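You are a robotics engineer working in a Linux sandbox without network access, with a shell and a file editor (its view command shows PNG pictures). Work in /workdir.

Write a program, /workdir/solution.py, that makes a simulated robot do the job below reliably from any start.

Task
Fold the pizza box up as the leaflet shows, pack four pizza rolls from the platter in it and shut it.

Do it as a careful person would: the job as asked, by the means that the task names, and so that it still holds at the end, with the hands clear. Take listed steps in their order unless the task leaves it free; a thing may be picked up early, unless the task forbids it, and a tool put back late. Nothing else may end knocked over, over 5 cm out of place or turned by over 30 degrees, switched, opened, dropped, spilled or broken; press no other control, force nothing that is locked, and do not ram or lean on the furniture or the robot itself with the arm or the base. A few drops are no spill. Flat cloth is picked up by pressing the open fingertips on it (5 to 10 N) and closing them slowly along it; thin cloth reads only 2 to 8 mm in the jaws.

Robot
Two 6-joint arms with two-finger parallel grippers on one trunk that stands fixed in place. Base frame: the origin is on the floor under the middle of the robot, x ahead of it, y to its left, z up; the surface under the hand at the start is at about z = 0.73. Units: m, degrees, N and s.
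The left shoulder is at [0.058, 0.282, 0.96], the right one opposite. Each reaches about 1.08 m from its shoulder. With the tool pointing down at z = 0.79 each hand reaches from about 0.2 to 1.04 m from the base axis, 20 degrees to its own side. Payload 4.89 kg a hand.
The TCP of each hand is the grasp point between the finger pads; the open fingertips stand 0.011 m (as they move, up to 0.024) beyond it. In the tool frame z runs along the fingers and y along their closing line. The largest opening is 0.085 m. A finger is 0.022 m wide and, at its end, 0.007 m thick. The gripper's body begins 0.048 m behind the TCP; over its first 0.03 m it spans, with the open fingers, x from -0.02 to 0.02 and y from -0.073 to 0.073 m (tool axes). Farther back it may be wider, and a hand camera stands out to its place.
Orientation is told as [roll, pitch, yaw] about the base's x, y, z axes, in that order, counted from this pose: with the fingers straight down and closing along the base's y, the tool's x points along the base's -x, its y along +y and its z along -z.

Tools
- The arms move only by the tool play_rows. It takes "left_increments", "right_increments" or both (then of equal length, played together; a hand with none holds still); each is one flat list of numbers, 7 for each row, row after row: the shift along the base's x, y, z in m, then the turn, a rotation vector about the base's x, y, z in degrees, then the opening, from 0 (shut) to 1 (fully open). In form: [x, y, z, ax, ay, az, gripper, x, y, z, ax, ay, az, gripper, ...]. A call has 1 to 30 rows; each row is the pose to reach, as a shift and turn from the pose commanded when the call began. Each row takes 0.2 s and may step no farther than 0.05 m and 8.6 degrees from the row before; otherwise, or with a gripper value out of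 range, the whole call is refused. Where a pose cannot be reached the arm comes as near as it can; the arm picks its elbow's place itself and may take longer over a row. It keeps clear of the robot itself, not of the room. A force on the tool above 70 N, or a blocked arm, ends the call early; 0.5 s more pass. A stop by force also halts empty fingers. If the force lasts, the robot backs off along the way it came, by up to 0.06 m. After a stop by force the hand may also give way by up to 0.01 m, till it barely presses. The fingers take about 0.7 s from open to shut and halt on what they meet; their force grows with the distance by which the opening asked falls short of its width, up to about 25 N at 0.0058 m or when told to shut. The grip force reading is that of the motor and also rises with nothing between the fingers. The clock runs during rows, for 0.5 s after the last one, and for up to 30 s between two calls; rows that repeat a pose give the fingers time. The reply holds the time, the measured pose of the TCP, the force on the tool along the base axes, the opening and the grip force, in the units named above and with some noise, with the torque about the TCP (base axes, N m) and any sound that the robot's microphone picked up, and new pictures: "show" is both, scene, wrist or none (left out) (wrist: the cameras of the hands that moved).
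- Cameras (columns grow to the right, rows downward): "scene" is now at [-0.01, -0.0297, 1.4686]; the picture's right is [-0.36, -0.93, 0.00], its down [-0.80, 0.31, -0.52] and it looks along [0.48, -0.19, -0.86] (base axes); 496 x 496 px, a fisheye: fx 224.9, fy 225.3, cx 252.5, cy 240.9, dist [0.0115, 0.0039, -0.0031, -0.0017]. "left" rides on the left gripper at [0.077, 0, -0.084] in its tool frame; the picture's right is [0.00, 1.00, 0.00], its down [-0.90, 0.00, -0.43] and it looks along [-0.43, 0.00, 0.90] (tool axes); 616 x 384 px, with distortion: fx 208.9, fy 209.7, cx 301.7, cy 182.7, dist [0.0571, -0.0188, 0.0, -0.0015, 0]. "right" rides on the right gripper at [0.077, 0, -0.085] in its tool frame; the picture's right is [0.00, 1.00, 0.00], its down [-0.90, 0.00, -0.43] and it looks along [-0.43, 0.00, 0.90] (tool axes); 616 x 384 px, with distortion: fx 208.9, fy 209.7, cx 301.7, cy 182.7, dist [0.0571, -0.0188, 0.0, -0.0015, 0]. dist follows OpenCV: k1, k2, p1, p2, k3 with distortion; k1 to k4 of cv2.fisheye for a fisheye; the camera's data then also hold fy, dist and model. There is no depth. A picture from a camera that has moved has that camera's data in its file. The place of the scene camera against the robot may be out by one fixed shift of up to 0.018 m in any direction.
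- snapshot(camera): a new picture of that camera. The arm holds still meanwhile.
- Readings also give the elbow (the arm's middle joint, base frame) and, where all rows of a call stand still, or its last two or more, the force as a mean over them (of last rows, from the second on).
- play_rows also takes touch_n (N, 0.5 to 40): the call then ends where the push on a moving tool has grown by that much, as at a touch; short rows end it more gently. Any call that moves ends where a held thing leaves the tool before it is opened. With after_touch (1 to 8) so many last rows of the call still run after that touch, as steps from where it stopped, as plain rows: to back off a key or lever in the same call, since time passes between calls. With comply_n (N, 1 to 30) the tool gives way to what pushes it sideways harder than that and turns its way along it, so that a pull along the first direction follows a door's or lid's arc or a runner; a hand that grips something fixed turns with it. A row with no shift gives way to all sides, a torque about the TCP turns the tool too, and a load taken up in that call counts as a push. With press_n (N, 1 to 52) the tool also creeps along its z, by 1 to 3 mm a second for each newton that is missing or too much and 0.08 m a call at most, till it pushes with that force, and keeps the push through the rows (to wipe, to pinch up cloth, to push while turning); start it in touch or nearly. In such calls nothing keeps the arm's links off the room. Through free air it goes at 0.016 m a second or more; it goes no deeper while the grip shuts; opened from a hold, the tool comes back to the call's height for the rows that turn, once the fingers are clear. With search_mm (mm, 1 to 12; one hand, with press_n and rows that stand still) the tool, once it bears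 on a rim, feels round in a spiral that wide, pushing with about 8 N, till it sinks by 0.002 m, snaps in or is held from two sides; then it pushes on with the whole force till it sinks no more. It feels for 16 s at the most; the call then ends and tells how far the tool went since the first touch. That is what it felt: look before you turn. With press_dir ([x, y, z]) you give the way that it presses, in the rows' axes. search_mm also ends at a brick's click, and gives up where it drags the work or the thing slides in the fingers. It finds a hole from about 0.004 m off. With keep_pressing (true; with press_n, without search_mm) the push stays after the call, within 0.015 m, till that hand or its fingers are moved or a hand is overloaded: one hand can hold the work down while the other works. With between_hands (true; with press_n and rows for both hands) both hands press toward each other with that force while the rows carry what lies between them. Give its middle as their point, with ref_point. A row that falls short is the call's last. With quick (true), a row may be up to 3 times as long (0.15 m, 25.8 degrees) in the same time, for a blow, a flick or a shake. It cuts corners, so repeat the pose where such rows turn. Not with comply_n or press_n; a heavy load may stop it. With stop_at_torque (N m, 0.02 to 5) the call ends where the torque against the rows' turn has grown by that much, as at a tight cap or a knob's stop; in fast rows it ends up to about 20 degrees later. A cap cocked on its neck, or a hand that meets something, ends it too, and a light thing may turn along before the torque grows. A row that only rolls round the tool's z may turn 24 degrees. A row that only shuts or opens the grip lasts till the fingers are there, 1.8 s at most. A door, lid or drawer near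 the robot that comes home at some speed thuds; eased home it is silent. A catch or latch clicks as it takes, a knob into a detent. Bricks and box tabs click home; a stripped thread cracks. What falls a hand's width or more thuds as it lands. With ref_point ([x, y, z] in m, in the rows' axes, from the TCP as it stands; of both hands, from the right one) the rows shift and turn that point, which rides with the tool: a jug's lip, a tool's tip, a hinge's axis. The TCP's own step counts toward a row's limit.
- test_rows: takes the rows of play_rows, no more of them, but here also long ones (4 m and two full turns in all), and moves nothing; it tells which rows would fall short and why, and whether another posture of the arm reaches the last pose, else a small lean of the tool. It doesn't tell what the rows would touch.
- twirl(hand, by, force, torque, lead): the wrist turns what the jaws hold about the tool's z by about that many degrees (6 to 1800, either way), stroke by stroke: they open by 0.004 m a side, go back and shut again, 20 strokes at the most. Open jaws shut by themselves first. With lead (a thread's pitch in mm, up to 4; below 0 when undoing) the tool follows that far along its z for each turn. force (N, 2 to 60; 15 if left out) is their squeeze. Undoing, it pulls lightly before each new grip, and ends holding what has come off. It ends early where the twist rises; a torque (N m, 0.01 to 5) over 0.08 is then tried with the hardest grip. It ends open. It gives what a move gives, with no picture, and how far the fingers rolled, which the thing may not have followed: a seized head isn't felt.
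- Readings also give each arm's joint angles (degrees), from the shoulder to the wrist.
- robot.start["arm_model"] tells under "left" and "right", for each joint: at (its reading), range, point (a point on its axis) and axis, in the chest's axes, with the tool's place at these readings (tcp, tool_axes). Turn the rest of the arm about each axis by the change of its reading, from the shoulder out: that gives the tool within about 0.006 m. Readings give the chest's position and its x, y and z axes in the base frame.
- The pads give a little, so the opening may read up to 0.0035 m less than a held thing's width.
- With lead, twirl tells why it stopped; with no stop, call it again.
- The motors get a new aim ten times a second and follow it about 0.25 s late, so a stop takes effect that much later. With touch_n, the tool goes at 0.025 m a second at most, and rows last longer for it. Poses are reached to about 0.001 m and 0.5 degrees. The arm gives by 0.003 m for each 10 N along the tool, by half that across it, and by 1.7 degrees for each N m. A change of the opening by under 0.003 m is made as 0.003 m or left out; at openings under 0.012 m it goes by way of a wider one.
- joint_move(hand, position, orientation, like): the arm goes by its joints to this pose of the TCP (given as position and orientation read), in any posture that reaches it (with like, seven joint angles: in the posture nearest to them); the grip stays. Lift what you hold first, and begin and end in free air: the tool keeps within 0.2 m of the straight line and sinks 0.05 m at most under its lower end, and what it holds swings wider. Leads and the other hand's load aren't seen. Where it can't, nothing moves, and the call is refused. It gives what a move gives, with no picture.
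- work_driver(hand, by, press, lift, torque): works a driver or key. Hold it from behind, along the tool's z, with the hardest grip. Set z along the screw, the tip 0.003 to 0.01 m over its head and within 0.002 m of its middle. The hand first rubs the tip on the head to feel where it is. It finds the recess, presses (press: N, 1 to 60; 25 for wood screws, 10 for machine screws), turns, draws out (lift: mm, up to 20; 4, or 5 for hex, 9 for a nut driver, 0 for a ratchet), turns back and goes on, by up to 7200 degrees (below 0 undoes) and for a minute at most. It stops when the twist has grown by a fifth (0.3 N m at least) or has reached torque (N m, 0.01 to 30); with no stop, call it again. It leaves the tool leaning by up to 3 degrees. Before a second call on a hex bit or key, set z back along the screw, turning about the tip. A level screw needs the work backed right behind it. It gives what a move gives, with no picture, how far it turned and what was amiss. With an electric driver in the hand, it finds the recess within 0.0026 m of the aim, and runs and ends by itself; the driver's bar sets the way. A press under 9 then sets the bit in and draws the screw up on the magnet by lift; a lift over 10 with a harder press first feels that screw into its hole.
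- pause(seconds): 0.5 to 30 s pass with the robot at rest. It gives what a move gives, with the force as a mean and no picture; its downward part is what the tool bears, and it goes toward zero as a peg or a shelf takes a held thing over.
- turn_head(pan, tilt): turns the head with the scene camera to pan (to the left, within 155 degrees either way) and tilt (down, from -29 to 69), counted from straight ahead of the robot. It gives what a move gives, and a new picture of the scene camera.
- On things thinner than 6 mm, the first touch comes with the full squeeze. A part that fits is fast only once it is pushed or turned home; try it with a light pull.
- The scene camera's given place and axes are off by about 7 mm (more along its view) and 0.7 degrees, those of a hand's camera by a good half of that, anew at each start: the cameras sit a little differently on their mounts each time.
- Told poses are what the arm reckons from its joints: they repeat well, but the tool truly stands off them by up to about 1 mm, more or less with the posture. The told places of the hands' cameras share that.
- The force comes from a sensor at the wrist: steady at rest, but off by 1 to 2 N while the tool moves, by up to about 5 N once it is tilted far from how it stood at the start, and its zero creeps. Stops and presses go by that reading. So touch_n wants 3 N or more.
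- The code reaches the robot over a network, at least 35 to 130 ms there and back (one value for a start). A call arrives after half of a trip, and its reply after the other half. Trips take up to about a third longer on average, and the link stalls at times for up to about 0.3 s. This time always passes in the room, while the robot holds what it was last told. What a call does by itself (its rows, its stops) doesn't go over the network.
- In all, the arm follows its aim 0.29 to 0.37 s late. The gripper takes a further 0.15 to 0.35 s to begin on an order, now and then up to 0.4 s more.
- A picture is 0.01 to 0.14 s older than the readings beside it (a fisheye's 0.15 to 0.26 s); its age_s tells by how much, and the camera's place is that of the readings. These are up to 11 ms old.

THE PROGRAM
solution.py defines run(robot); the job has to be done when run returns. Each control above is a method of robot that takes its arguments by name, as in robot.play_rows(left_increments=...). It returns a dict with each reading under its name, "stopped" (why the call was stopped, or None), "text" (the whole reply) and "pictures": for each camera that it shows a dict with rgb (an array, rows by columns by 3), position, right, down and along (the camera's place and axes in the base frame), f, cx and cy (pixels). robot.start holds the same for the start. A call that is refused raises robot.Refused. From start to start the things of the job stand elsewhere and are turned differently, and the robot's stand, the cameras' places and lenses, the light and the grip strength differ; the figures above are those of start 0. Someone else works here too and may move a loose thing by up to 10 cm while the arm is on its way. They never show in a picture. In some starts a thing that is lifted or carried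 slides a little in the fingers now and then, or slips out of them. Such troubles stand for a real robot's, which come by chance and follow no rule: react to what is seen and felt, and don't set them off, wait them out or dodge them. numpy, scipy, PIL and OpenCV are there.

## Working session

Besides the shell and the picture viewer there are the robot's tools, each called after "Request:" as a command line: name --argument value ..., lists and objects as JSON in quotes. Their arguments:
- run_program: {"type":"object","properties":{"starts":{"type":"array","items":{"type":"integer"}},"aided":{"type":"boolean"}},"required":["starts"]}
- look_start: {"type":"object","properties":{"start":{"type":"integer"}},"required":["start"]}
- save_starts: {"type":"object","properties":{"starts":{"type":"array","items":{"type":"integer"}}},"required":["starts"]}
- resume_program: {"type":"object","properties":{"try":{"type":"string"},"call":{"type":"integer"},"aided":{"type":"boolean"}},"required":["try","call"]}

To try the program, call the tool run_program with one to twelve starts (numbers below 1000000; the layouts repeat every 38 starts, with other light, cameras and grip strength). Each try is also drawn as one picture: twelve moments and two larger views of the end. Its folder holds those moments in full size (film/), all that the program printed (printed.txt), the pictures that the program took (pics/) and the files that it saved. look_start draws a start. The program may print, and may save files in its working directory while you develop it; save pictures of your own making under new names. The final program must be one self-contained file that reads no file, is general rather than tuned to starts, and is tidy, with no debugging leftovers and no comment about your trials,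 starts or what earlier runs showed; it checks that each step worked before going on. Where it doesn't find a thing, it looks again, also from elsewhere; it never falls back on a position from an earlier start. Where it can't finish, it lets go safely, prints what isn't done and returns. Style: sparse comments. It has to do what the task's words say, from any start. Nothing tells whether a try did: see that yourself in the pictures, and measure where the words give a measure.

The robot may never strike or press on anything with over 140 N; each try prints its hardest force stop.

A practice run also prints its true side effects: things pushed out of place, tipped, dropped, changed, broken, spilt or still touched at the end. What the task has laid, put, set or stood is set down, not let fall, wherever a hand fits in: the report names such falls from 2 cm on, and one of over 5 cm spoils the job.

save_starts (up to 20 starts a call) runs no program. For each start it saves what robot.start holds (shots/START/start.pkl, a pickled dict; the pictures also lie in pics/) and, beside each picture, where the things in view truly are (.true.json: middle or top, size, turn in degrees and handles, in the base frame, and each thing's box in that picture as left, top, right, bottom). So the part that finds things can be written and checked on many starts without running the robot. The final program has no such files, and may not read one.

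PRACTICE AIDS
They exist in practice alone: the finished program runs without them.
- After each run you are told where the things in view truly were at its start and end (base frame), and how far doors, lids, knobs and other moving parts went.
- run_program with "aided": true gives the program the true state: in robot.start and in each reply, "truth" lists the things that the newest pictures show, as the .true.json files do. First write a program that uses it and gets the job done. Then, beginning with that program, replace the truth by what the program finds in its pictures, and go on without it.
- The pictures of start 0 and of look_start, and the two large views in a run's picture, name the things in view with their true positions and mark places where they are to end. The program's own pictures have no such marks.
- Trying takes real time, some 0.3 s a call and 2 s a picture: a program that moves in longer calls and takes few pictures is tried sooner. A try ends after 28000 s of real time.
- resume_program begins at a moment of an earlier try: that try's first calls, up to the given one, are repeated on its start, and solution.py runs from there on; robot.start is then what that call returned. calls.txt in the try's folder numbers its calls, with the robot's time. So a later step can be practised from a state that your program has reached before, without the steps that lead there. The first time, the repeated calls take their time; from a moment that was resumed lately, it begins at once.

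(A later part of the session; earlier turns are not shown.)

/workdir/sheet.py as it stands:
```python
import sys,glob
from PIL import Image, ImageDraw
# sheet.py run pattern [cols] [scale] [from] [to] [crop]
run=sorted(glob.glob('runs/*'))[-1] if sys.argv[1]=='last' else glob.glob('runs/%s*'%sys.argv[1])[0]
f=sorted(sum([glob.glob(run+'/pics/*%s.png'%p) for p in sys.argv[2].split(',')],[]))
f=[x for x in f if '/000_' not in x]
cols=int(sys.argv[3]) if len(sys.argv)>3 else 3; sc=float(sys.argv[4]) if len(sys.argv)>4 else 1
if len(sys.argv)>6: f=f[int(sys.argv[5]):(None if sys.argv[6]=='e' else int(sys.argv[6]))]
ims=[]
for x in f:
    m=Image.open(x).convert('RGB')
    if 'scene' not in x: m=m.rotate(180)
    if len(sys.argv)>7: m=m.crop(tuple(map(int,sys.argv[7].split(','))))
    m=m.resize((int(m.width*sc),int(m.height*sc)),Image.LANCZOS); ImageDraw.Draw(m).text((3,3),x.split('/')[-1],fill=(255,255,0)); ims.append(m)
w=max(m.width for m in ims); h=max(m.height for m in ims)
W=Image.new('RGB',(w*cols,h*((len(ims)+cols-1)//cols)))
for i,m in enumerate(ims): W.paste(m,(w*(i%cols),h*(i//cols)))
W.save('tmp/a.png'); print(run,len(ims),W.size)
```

Request:
run_program --starts '[25]' --aided true

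```text
start 25: the program ran to its end; ended at 319 s after 150 calls; force stops 1, the hardest at 75 N; side effects: none; picture: runs/034_start25/film.png
truly, at the start (base frame, m): pizza box middle [0.645, -0.137, 0.731], turned 144.0 degrees; pizza roll middle [0.817, 0.108, 0.745], turned 124.0 degrees; pizza box inside top [0.644, -0.138, 0.733], turned 144.0 degrees; pizza roll middle [0.866, 0.176, 0.745], turned 54.0 degrees; pizza roll middle [0.941, 0.122, 0.745], turned -166.0 degrees; pizza roll middle [0.892, 0.054, 0.745], turned -96.0 degrees; pizza box back wall middle [0.576, -0.231, 0.731], turned to -0.0 degrees (shut 90.0, open 0.0); pizza box left back ear middle [0.667, -0.297, 0.731], turned to 0.0 degrees (shut 90.0, open 0.0); pizza box lid middle [0.51, -0.322, 0.731], turned to 0.0 degrees (shut 90.0, open 0.0); pizza box left lid wing middle [0.59, -0.385, 0.731], turned to 0.0 degrees (shut 90.0, open 0.0); pizza box left side middle [0.736, -0.203, 0.731], turned to 0.0 degrees (shut 90.0, open 0.0); pizza box right back ear middle [0.486, -0.165, 0.731], turned to 0.0 degrees (shut 90.0, open 0.0); pizza box right lid wing middle [0.426, -0.264, 0.731], turned to 0.0 degrees (shut 90.0, open 0.0); pizza box right side middle [0.555, -0.07, 0.731], turned to 0.0 degrees (shut 90.0, open 0.0); pizza box lid flap middle [0.446, -0.408, 0.731], turned to 0.0 degrees (shut 90.0, open 0.0); pizza box leaflet middle [0.91, -0.307, 0.863], turned -118.0 degrees
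truly, at the end (base frame, m): pizza box middle [0.627, -0.115, 0.732], turned 151.0 degrees; pizza roll middle [0.817, 0.108, 0.745], turned 124.0 degrees; pizza box inside top [0.626, -0.116, 0.733], turned 151.0 degrees; pizza roll middle [0.866, 0.176, 0.745], turned 54.0 degrees; pizza roll middle [0.941, 0.122, 0.745], turned -166.0 degrees; pizza roll middle [0.892, 0.054, 0.745], turned -96.0 degrees; pizza box inner wall middle [0.675, -0.029, 0.79], turned to 51.7 degrees (shut 90.0, open 0.0); pizza box wall top middle [0.686, -0.008, 0.776], turned to 49.9 degrees (shut 90.0, open 0.0); pizza box front wall middle [0.679, -0.021, 0.752], turned to 53.1 degrees (shut 90.0, open 0.0); pizza box right front ear middle [0.619, -0.009, 0.759], turned to 88.5 degrees (shut 90.0, open 0.0); pizza box left front ear middle [0.722, -0.065, 0.759], turned to 88.5 degrees (shut 90.0, open 0.0); pizza box right back ear middle [0.532, -0.164, 0.759], turned to 87.4 degrees (shut 90.0, open 0.0); pizza box left back ear middle [0.636, -0.221, 0.758], turned to 89.2 degrees (shut 90.0, open 0.0); pizza box back wall middle [0.571, -0.217, 0.731], turned to -0.0 degrees (shut 90.0, open 0.0); pizza box lid middle [0.516, -0.315, 0.731], turned to -0.0 degrees (shut 90.0, open 0.0); pizza box right lid wing middle [0.426, -0.269, 0.732], turned to 0.0 degrees (shut 90.0, open 0.0)
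truly, parts that move: pizza box back wall turns from 90 (shut) to 0 (open) degrees: -0 at the start, -0 to -0 on the way, -0 at the end; pizza box left back ear turns from 90 (shut) to 0 (open) degrees: 0 at the start, -27.9 to 151.4 on the way, 89.2 at the end; pizza box lid turns from 90 (shut) to 0 (open) degrees: 0 at the start, 0 to 0 on the way, -0 at the end; pizza box left lid wing turns from 90 (shut) to 0 (open) degrees: 0 at the start, 0 to 0 on the way, 0 at the end; pizza box left side turns from 90 (shut) to 0 (open) degrees: 0 at the start, 0 to 146.8 on the way, 86.9 at the end; pizza box right back ear turns from 90 (shut) to 0 (open) degrees: 0 at the start, -27.9 to 149.8 on the way, 87.4 at the end; pizza box right lid wing turns from 90 (shut) to 0 (open) degrees: 0 at the start, 0 to 0 on the way, 0 at the end; pizza box right side turns from 90 (shut) to 0 (open) degrees: 0 at the start, 0 to 146.6 on the way, 86.8 at the end
63   -0.1   149.924]
  #29 t37 hold 306/320 err -1.2 -0.1 0.1 0.1s
  #33 t42 hold 175/198 err -1.3 -0.2 0.2 0.2s
  #44 t72 fold 163/223 err -1.5 -1.2 0.3 LBE=0/-12 LFE=-0/-12 LS=188/86 BAD 0.4s
[2] #44 t72 raise the right side [  0.63   -0.098 149.7  ]
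  #55 t101 fold 150/208 err -0.4 -0.7 0.0 RBE=0/-12 RFE=0/-12 RS=182/86 BAD 0.4s
[3] #55 t101 fold in the left back ear [  0.633  -0.099 150.77 ]
  #62 t118 fold_ear 150/175 err -1.5 -0.7 -0.0 LBE=88/90 LS=83/82 0.5s
[4] #62 t118 fold in the right back ear [  0.635  -0.099 150.615]
  #69 t135 fold_ear 144/172 err -0.8 -0.8 0.0 RBE=86/88 RS=83/83 0.5s
[5] #69 t135 fold in the left front ear [  0.635  -0.099 150.502]
   #70 hold.let_go stopped in row 5 (left hand): the held thing left the tool; the commanded pose is now the 
  #73 t140 hold 215/270 err -1.1 -1.5 -0.0 0.1s
  #77 t145 hold 154/209 err -1.1 1.1 -0.0 0.1s
  #84 t162 fold_ear 189/274 err -1.1 1.3 0.1 LFE=67/91 LS=189/82 BAD 0.5s
[6] #84 t162 fold in the right front ear [  0.633  -0.099 150.557]
  #91 t179 fold_ear 156/221 err -1.0 1.1 -0.1 RFE=197/89 RS=82/82 BAD 0.5s
[7] #91 t179 raise the front wall [  0.633  -0.099 150.778]
  #106 t218 raise_front 92/160 err -0.8 1.2 0.2 IW=4/12 WT=74/37 FW=52/48 BAD 0.6s
[8] #106 t218 roll the front wall over [  0.634  -0.099 150.77 ]
   #109 _run_code.roll_over stopped in row 24 (left hand): the force on the tool passed its limit at 75 N (the reading
roll the front wall over: a hand was stopped: stopped in row 24 (left hand): the force on the tool passed its limit at 75 N (the readings are from after the stop); the commanded pose is now the measured one
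  #115 t241 hold LOST IW=12/21 WT=37/50 FW=48/53 BAD 0.4s
  #118 t244 hold 160/178 err -0.8 -0.4 0.1 0.1s
  #122 t248 hold 88/116 err -0.8 -0.5 0.1 0.1s
  #130 t270 roll_over LOST IW=99/36 WT=80/50 FW=90/53 BAD 1.2s
roll the front wall over: the tabs are not in their slots
   #131 recover.let_go stopped in row 5 (right hand): the held thing left the tool; the commanded pose is now the
  #135 t280 hold 151/165 err -1.5 -0.3 0.1 0.1s
  #139 t284 hold 80/100 err -1.1 -0.0 -0.0 0.1s
   #145 _run_code.roll_over stopped in row 3 (left hand): the held thing left the tool; the commanded pose is now the 
  #148 t311 roll_over LOST IW=99/52 WT=80/50 FW=90/53 BAD 1.0s
roll the front wall over: the tabs are not in their slots
   #149 recover.let_go stopped in row 5 (right hand): the held thing left the tool; the commanded pose is now the
Not done: roll the front wall over
```

```bash
cd /workdir; head -12 runs/034_start25/printed.txt; sed -n '1,45p;68,100p' runs/034_start25/moves.txt | cut -c1-150
```

```text
[0] #0 t0 place the blank 
  #4 t7 survey 313/571 err -5.2 3.1 0.1 BAD 0.1s
  #7 t12 slide_to_workplace LOST BAD 0.2s
   #11 set_up.slide_to_workplace stopped in row 3 (right hand): the held thing left the tool; the commanded pose is now the
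  #14 t21 slide_to_workplace LOST BAD 0.4s
[1] #26 t34 raise the left side [  0.63   -0.1   149.924]
  #29 t37 hold 306/320 err -1.2 -0.1 0.1 0.1s
  #33 t42 hold 175/198 err -1.3 -0.2 0.2 0.2s
  #44 t72 fold 163/223 err -1.5 -1.2 0.3 LBE=0/-12 LFE=-0/-12 LS=188/86 BAD 0.4s
[2] #44 t72 raise the right side [  0.63   -0.098 149.7  ]
  #55 t101 fold 150/208 err -0.4 -0.7 0.0 RBE=0/-12 RFE=0/-12 RS=182/86 BAD 0.4s
[3] #55 t101 fold in the left back ear [  0.633  -0.099 150.77 ]
#1 t7 survey.travel L(30.2 -200.1 309.8) F(0.2 -0.2 0.5) g85.2 R(30.3 199.6 310.0) F(0.4 -0.5 0.4) g85.2
#5 t12 slide_to_workplace.travel L(-0.3 -29.8 89.1) F(-0.2 0.5 0.3) g60.4 R(-0.3 220.6 89.0) F(0.6 -0.0 0.1) g60.4
#8 t14 set_up.slide_to_workplace L(-4.5 -27.6 19.1) F(-0.1 0.0 -0.1) g60.4 R(-5.1 223.2 19.0) F(0.4 0.1 0.3) g60.4
#9 t16 set_up.slide_to_workplace L(-4.5 -27.2 3.5) F(2.9 0.6 9.1) g60.8 R(-5.2 222.8 3.2) F(2.4 0.9 11.9) g61.2
#10 t18 set_up.slide_to_workplace L(-0.7 -29.7 3.6) F(-2.1 0.6 6.4) g60.8 R(-1.0 220.9 3.2) F(-2.3 5.4 10.0) g61.6
#11 t20 set_up.slide_to_workplace L(0.4 -30.3 53.5) F(0.1 -0.0 -0.4) g60.4 R(-0.2 219.7 53.8) F(0.3 -0.5 -0.1) g60.4 stopped in row 3 (right hand): th
#12 t21 set_up.slide_to_workplace L(0.4 -30.3 119.3) F(0.1 -0.3 -0.5) g60.4 R(0.1 219.9 119.2) F(0.1 0.2 -0.2) g60.4
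#15 t25 calibrate.travel L(0.3 -80.1 160.1) F(0.1 0.4 0.1) g85.2 R(0.3 200.3 159.9) F(0.2 -0.2 0.3) g85.2
#18 t28 calibrate.travel L(0.2 -100.1 49.6) F(0.0 0.4 0.2) g85.2 R(-0.3 249.6 49.8) F(-0.0 -0.1 0.3) g85.2
#21 t32 calibrate.travel L(-0.1 -99.8 130.5) F(-0.2 0.3 -0.3) g85.2 R(-0.1 220.0 130.1) F(-0.3 0.1 0.1) g85.2
#24 t34 calibrate.travel L(-0.4 -40.0 49.7) F(0.4 0.3 0.5) g85.2 R(0.8 120.1 49.9) F(0.1 0.2 0.6) g85.2
#27 t37 travel.travel L(0.4 -35.1 90.2) F(-0.5 -0.7 0.0) g40.8 R(-0.1 134.6 120.2) F(0.2 -0.3 0.2) g50.0
#30 t40 raise_side.hold L(-0.3 -34.7 11.5) F(-0.3 -0.2 -0.3) g40.8 R(0.0 135.9 120.1) F(-0.2 -0.3 0.0) g50.0
#31 t42 raise_side.hold L(-1.1 -34.7 6.7) F(4.5 0.9 27.1) g42.0 R(0.5 136.2 120.5) F(0.2 -0.3 0.2) g50.0
#34 t46 travel.travel L(-1.5 -34.6 6.6) F(6.2 1.1 35.1) g42.8 R(-120.1 45.0 66.7) F(0.2 -0.2 0.8) g50.0
#35 t48 fold.prise L(-1.5 -34.6 6.6) F(6.2 1.1 35.4) g42.8 R(-119.8 45.2 9.1) F(0.3 -0.7 0.7) g50.0
#36 t49 fold.prise L(-1.5 -34.6 6.6) F(5.4 1.3 35.4) g42.8 R(-120.6 45.4 2.1) F(-0.1 1.1 7.3) g50.8
#37 t51 fold.prise L(-1.6 -34.6 6.5) F(6.5 1.1 35.9) g42.8 R(-110.4 45.2 3.5) F(-10.2 -1.5 0.1) g51.6
#38 t55 fold.prise L(-1.5 -34.6 6.5) F(6.7 1.0 35.8) g42.8 R(-97.0 45.3 50.0) F(-8.6 -0.5 3.7) g51.6
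#39 t56 fold.prise L(-1.4 -34.6 6.6) F(6.2 1.2 35.7) g42.8 R(-123.0 45.0 47.5) F(1.2 -0.8 0.3) g50.0
#40 t61 fold.bend L(-1.4 -34.6 6.6) F(5.8 1.0 35.2) g42.8 R(-30.8 44.6 25.6) F(-5.0 1.9 15.7) g51.6
#41 t69 bend.wait L(-1.5 -34.7 6.6) F(5.6 1.1 34.9) g42.8 R(-29.7 44.6 23.7) F(-3.4 0.9 12.6) g51.2
#42 t72 raise_side.fold L(-1.6 -34.7 6.6) F(5.9 0.8 35.3) g42.8 R(-87.4 45.6 122.3) F(-0.1 -0.4 0.2) g50.4
#45 t75 travel.travel L(-2.6 -34.9 6.6) F(5.5 1.1 35.2) g42.8 R(119.6 45.0 66.0) F(-0.0 -0.1 0.3) g50.0
#46 t77 fold.prise L(-2.6 -35.3 6.4) F(5.6 1.1 35.4) g42.8 R(119.8 45.1 9.2) F(0.1 0.3 0.8) g50.0
#47 t78 fold.prise L(-2.6 -35.3 6.4) F(5.1 0.9 34.9) g42.8 R(120.1 45.0 2.0) F(1.2 1.2 7.6) g50.8
#48 t80 fold.prise L(-3.2 -35.2 6.5) F(3.0 0.6 34.0) g42.4 R(109.7 45.5 2.4) F(8.5 1.3 0.3) g51.2
#49 t84 fold.prise L(-3.8 -35.5 6.3) F(2.3 0.5 35.3) g42.8 R(96.0 46.0 48.6) F(9.6 3.0 3.2) g51.6
#50 t86 fold.prise L(-3.9 -35.6 6.3) F(2.5 0.3 35.8) g42.8 R(123.6 45.4 47.8) F(-0.6 0.6 0.0) g50.0
#51 t90 fold.bend L(-3.8 -35.5 6.3) F(2.6 -0.1 34.8) g42.8 R(28.8 44.7 25.1) F(6.2 2.5 16.3) g51.6
#52 t98 bend.wait L(-3.9 -35.6 6.3) F(2.6 0.1 35.0) g42.8 R(27.9 44.5 23.3) F(4.2 1.8 12.5) g51.2
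#53 t101 raise_side.fold L(-3.9 -35.6 6.3) F(2.9 -0.0 35.7) g42.8 R(87.3 45.0 123.0) F(-0.3 0.1 -0.3) g50.4
#56 t104 travel.travel L(-1.4 -34.9 6.3) F(2.9 0.8 35.6) g42.8 R(-151.5 129.5 74.4) F(0.3 -0.5 0.8) g70.0
#57 t108 _run_code.fold_ear L(-1.4 -34.9 6.3) F(2.7 0.3 35.3) g42.8 R(-90.6 74.5 21.1) F(0.5 0.6 0.4) g70.4
#58 t110 _run_code.fold_ear L(-1.4 -34.9 6.3) F(2.8 0.3 35.7) g42.8 R(-77.3 62.8 21.3) F(-0.0 -0.6 1.1) g23.2
#59 t115 fold_ear.wait L(-1.3 -34.9 6.3) F(3.0 0.4 35.5) g42.8 R(-77.3 62.8 21.3) F(-0.1 -0.2 0.7) g23.2
#60 t118 _run_code.fold_ear L(-1.3 -34.9 6.3) F(2.8 0.4 35.4) g42.8 R(-78.3 110.9 119.2) F(0.2 -0.4 0.3) g70.4
#63 t121 travel.travel L(0.3 -34.3 6.3) F(2.7 0.5 35.4) g42.8 R(151.6 128.8 73.9) F(-0.3 -0.4 0.5) g70.4
#64 t125 _run_code.fold_ear L(0.3 -34.3 6.3) F(2.9 0.2 35.1) g42.8 R(90.6 74.6 21.6) F(-0.1 0.5 0.8) g70.4
#65 t127 _run_code.fold_ear L(0.3 -34.3 6.3) F(2.9 0.2 35.5) g42.8 R(77.5 63.3 21.2) F(1.2 0.5 0.0) g24.0
#66 t132 fold_ear.wait L(0.3 -34.3 6.3) F(3.0 0.4 35.4) g42.8 R(77.5 63.3 21.2) F(0.9 0.5 -0.3) g24.0
#67 t135 _run_code.fold_ear L(0.3 -34.3 6.3) F(3.0 0.1 35.6) g42.8 R(78.5 110.9 119.2) F(0.5 0.2 -0.1) g70.8
#70 t137 hold.let_go L(2.9 -33.4 27.2) F(-0.1 0.2 -0.5) g40.4 R(77.7 111.4 119.2) F(0.4 0.1 -0.2) g70.8 stopped in row 5 (left hand): the held thing l
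#71 t140 travel.travel L(-0.0 -135.0 120.1) F(0.3 0.7 -0.3) g50.4 R(0.2 35.5 90.1) F(0.2 -0.8 0.9) g40.8
#74 t143 fold_ear.hold L(-0.9 -134.4 120.1) F(0.0 0.8 -0.5) g50.4 R(-0.1 35.3 12.1) F(0.4 -0.6 0.8) g40.8
#103 t217 _run_code.raise_front L(0.1 -109.6 79.6) F(0.2 1.0 0.3) g85.2 R(-1.7 33.6 6.8) F(3.3 1.7 35.5) g42.0
#104 t218 _run_code.raise_front L(0.2 -109.5 139.4) F(0.4 1.4 0.2) g85.2 R(-1.7 33.6 6.8) F(3.1 2.1 35.8) g42.0
#107 t222 roll_over.travel L(-0.3 -159.9 115.4) F(-0.3 -0.1 -0.1) g46.0 R(-1.0 33.7 6.8) F(3.2 2.1 35.6) g42.4
#108 t224 _run_code.roll_over L(0.8 -118.8 74.7) F(-0.7 -1.0 -0.1) g46.0 R(-1.0 33.7 6.8) F(3.1 1.2 35.4) g42.0
#109 t230 _run_code.roll_over L(-2.1 -73.1 55.7) F(4.1 -7.2 10.3) g28.4 R(-2.3 33.7 6.9) F(1.2 1.0 8.2) g40.0 stopped in row 24 (left hand): the force
#110 t232 recover.let_go L(-2.6 -72.3 56.0) F(2.6 -2.4 8.9) g27.6 R(-2.0 32.8 44.6) F(0.6 -0.4 0.2) g40.0
#111 t235 recover.grip L(-1.8 -72.2 60.6) F(-0.6 -0.6 1.0) g50.0 R(-2.2 32.8 44.4) F(0.7 -0.3 0.1) g40.0
#112 t240 recover.travel L(0.7 -139.4 165.8) F(-0.1 0.0 -0.2) g50.0 R(0.2 140.1 170.2) F(0.1 -0.4 0.5) g50.0
#113 t241 travel.travel L(0.6 -135.1 128.9) F(-0.2 -0.5 0.1) g50.0 R(-0.2 34.9 90.5) F(0.6 -0.1 0.7) g40.0
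#116 t244 travel.travel L(-0.0 -135.4 124.0) F(-0.1 -0.2 0.5) g50.0 R(0.1 34.9 89.5) F(0.6 -0.8 0.3) g40.0
#119 t246 roll_over.hold L(0.5 -135.0 124.0) F(-0.3 -0.1 0.5) g50.0 R(0.2 35.2 11.4) F(0.5 -0.7 0.9) g40.0
#120 t248 roll_over.hold L(1.0 -134.8 124.4) F(0.0 -0.1 0.1) g50.0 R(-0.4 35.4 6.6) F(3.9 2.2 28.4) g41.6
#123 t252 roll_over.travel L(0.6 -159.2 115.6) F(-0.3 -0.5 -0.1) g46.0 R(-0.9 35.3 6.4) F(3.8 2.5 35.9) g42.0
#124 t255 _run_code.roll_over L(-0.7 -119.0 74.7) F(-0.6 -0.6 -0.3) g46.0 R(-1.0 35.3 6.4) F(3.7 2.8 36.2) g42.0
#125 t262 _run_code.roll_over L(-2.3 -79.7 23.9) F(2.4 2.3 14.5) g34.8 R(-0.9 35.2 6.4) F(3.8 1.9 35.6) g42.0
#126 t265 _run_code.roll_over L(-2.3 -81.5 24.0) F(-0.3 14.9 13.6) g35.2 R(-0.9 35.0 6.6) F(3.8 0.8 35.1) g42.0
#127 t268 roll_over.grip L(-2.6 -81.2 29.5) F(2.2 0.6 4.6) g54.8 R(-1.0 35.0 6.4) F(3.7 1.1 35.5) g42.0
#128 t270 _run_code.roll_over L(-0.5 -91.6 119.5) F(-0.3 -0.1 -0.2) g50.0 R(-1.1 34.9 6.4) F(4.0 1.4 35.9) g42.0
#131 t273 recover.let_go L(-1.9 -91.2 118.7) F(-0.5 -0.1 -0.3) g50.0 R(-0.5 35.5 30.8) F(0.4 -0.3 0.3) g40.0 stopped in row 5 (right hand): the held t
#132 t278 recover.travel L(0.1 -140.2 170.5) F(-0.2 -0.1 -0.4) g50.0 R(-0.3 140.0 170.1) F(0.4 -0.9 0.3) g50.0
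#133 t280 travel.travel L(1.0 -134.5 120.0) F(-0.0 -0.1 0.3) g50.0 R(0.2 34.9 89.9) F(0.3 -0.4 0.9) g40.0
#136 t283 roll_over.hold L(2.4 -134.2 120.0) F(-0.1 -0.3 0.6) g50.0 R(-0.0 35.6 11.0) F(0.7 -0.6 1.2) g40.0
#137 t284 roll_over.hold L(2.9 -134.0 120.5) F(-0.4 0.0 0.2) g50.0 R(-0.3 35.3 6.7) F(3.9 2.4 28.2) g41.6
#140 t290 roll_over.travel L(-0.3 -159.1 115.1) F(-0.7 -0.5 -0.3) g46.0 R(-0.3 35.2 6.5) F(3.8 2.3 35.2) g42.0
#141 t292 _run_code.roll_over L(-0.6 -119.3 75.5) F(-0.3 -0.9 -0.1) g46.0 R(-0.3 35.1 6.5) F(3.5 1.7 34.9) g42.0
#142 t298 _run_code.roll_over L(-1.5 -88.0 24.7) F(3.1 -17.6 12.2) g42.0 R(-0.3 35.5 6.5) F(3.6 3.8 34.9) g42.0
#143 t301 _run_code.roll_over L(-1.2 -88.5 23.4) F(1.5 0.5 10.9) g41.6 R(-0.4 35.6 6.5) F(3.7 3.4 34.6) g42.0
#144 t308 roll_over.grip L(-2.2 -88.5 28.0) F(-0.0 -0.6 4.4) g54.8 R(-0.6 35.5 6.5) F(3.7 3.2 34.7) g42.0
#145 t309 _run_code.roll_over L(-0.3 -90.8 83.3) F(0.0 0.0 0.2) g50.8 R(-0.5 35.5 6.5) F(4.8 3.7 36.1) g42.0 stopped in row 3 (left hand): the held th
#146 t311 _run_code.roll_over L(0.0 -91.9 120.1) F(0.3 0.1 -0.3) g50.0 R(-0.5 35.4 6.6) F(3.6 3.0 35.0) g42.4
#149 t313 recover.let_go L(-0.6 -92.4 119.4) F(0.3 0.1 -0.2) g50.0 R(0.4 35.0 30.5) F(0.7 -0.6 0.8) g40.0 stopped in row 5 (right hand): the held thin
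#150 t319 recover.travel L(0.9 -139.6 170.2) F(-0.1 -0.2 -0.3) g50.0 R(-0.2 140.1 170.1) F(0.5 -0.5 0.4) g50.0
```

```bash
cd /workdir && sed -n '56,68p' runs/034_start25/moves.txt | cut -c1-150; python3 sheet.py 020 left 3 0.9 0 6; cp tmp/a.png tmp/b.png; ls runs/034_start25/pics | tail -24 | grep png | tr '\n' ' '; python3 sheet.py 034 left,right 2 1.2 -14 -10
```

```text
#89 t179 _run_code.fold_ear L(79.1 -110.9 119.6) F(0.2 0.1 -0.3) g70.0 R(-1.8 33.4 6.6) F(3.4 2.4 35.9) g42.0
#92 t184 travel.travel L(0.1 -181.0 67.0) F(0.1 0.2 0.3) g50.0 R(-1.3 33.6 6.6) F(3.7 2.4 35.9) g42.0
#93 t186 raise_front.prise L(0.3 -182.0 8.4) F(0.3 0.4 0.0) g50.0 R(-1.3 33.6 6.6) F(3.4 2.3 35.9) g42.0
#94 t187 raise_front.prise L(-0.2 -182.5 2.4) F(0.7 -0.4 6.9) g50.4 R(-1.3 33.6 6.6) F(3.4 2.0 35.5) g42.0
#95 t189 raise_front.prise L(0.7 -172.6 2.7) F(1.0 -8.1 0.0) g51.2 R(-1.3 33.7 6.5) F(3.7 2.3 35.7) g42.4
#96 t193 raise_front.prise L(0.3 -148.0 54.5) F(1.6 -8.0 6.5) g51.2 R(-1.4 33.9 6.5) F(3.3 3.3 35.7) g42.4
#97 t195 raise_front.prise L(-0.1 -184.0 49.8) F(-0.5 0.3 -0.4) g50.0 R(-1.4 33.9 6.5) F(3.6 3.3 36.5) g42.4
#98 t200 raise_front.bend L(-0.2 -84.7 24.6) F(0.5 -3.3 2.2) g50.4 R(-1.5 33.9 6.5) F(3.4 2.8 36.0) g42.4
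#99 t202 bend.wait L(-0.3 -84.1 24.6) F(-0.3 -2.8 2.1) g50.4 R(-1.5 33.9 6.5) F(3.6 2.9 35.7) g42.4
#100 t207 _run_code.raise_front L(-0.0 -144.3 34.7) F(2.5 1.5 -0.4) g2.8 R(-1.5 33.8 6.5) F(2.4 1.8 34.8) g42.4
#101 t211 _run_code.raise_front L(-0.0 -84.0 83.7) F(-0.7 -2.4 -7.5) g2.8 R(-1.8 33.5 6.8) F(3.4 2.4 36.1) g42.4
#102 t214 raise_front.wait L(-0.1 -83.8 83.9) F(-0.5 -2.0 -8.7) g2.8 R(-1.8 33.5 6.8) F(2.9 2.1 35.6) g42.4
#103 t217 _run_code.raise_front L(0.1 -109.6 79.6) F(0.2 1.0 0.3) g85.2 R(-1.7 33.6 6.8) F(3.3 1.7 35.5) g42.0
runs/020_start25 6 (1662, 690)
147_left.png 148_right.png 151_left.png 152_right.png 160_left.png 161_right.png 166_left.png 167_right.png 170_left.png 171_right.png 180_left.png 181_right.png runs/034_start25 4 (1478, 920)
```

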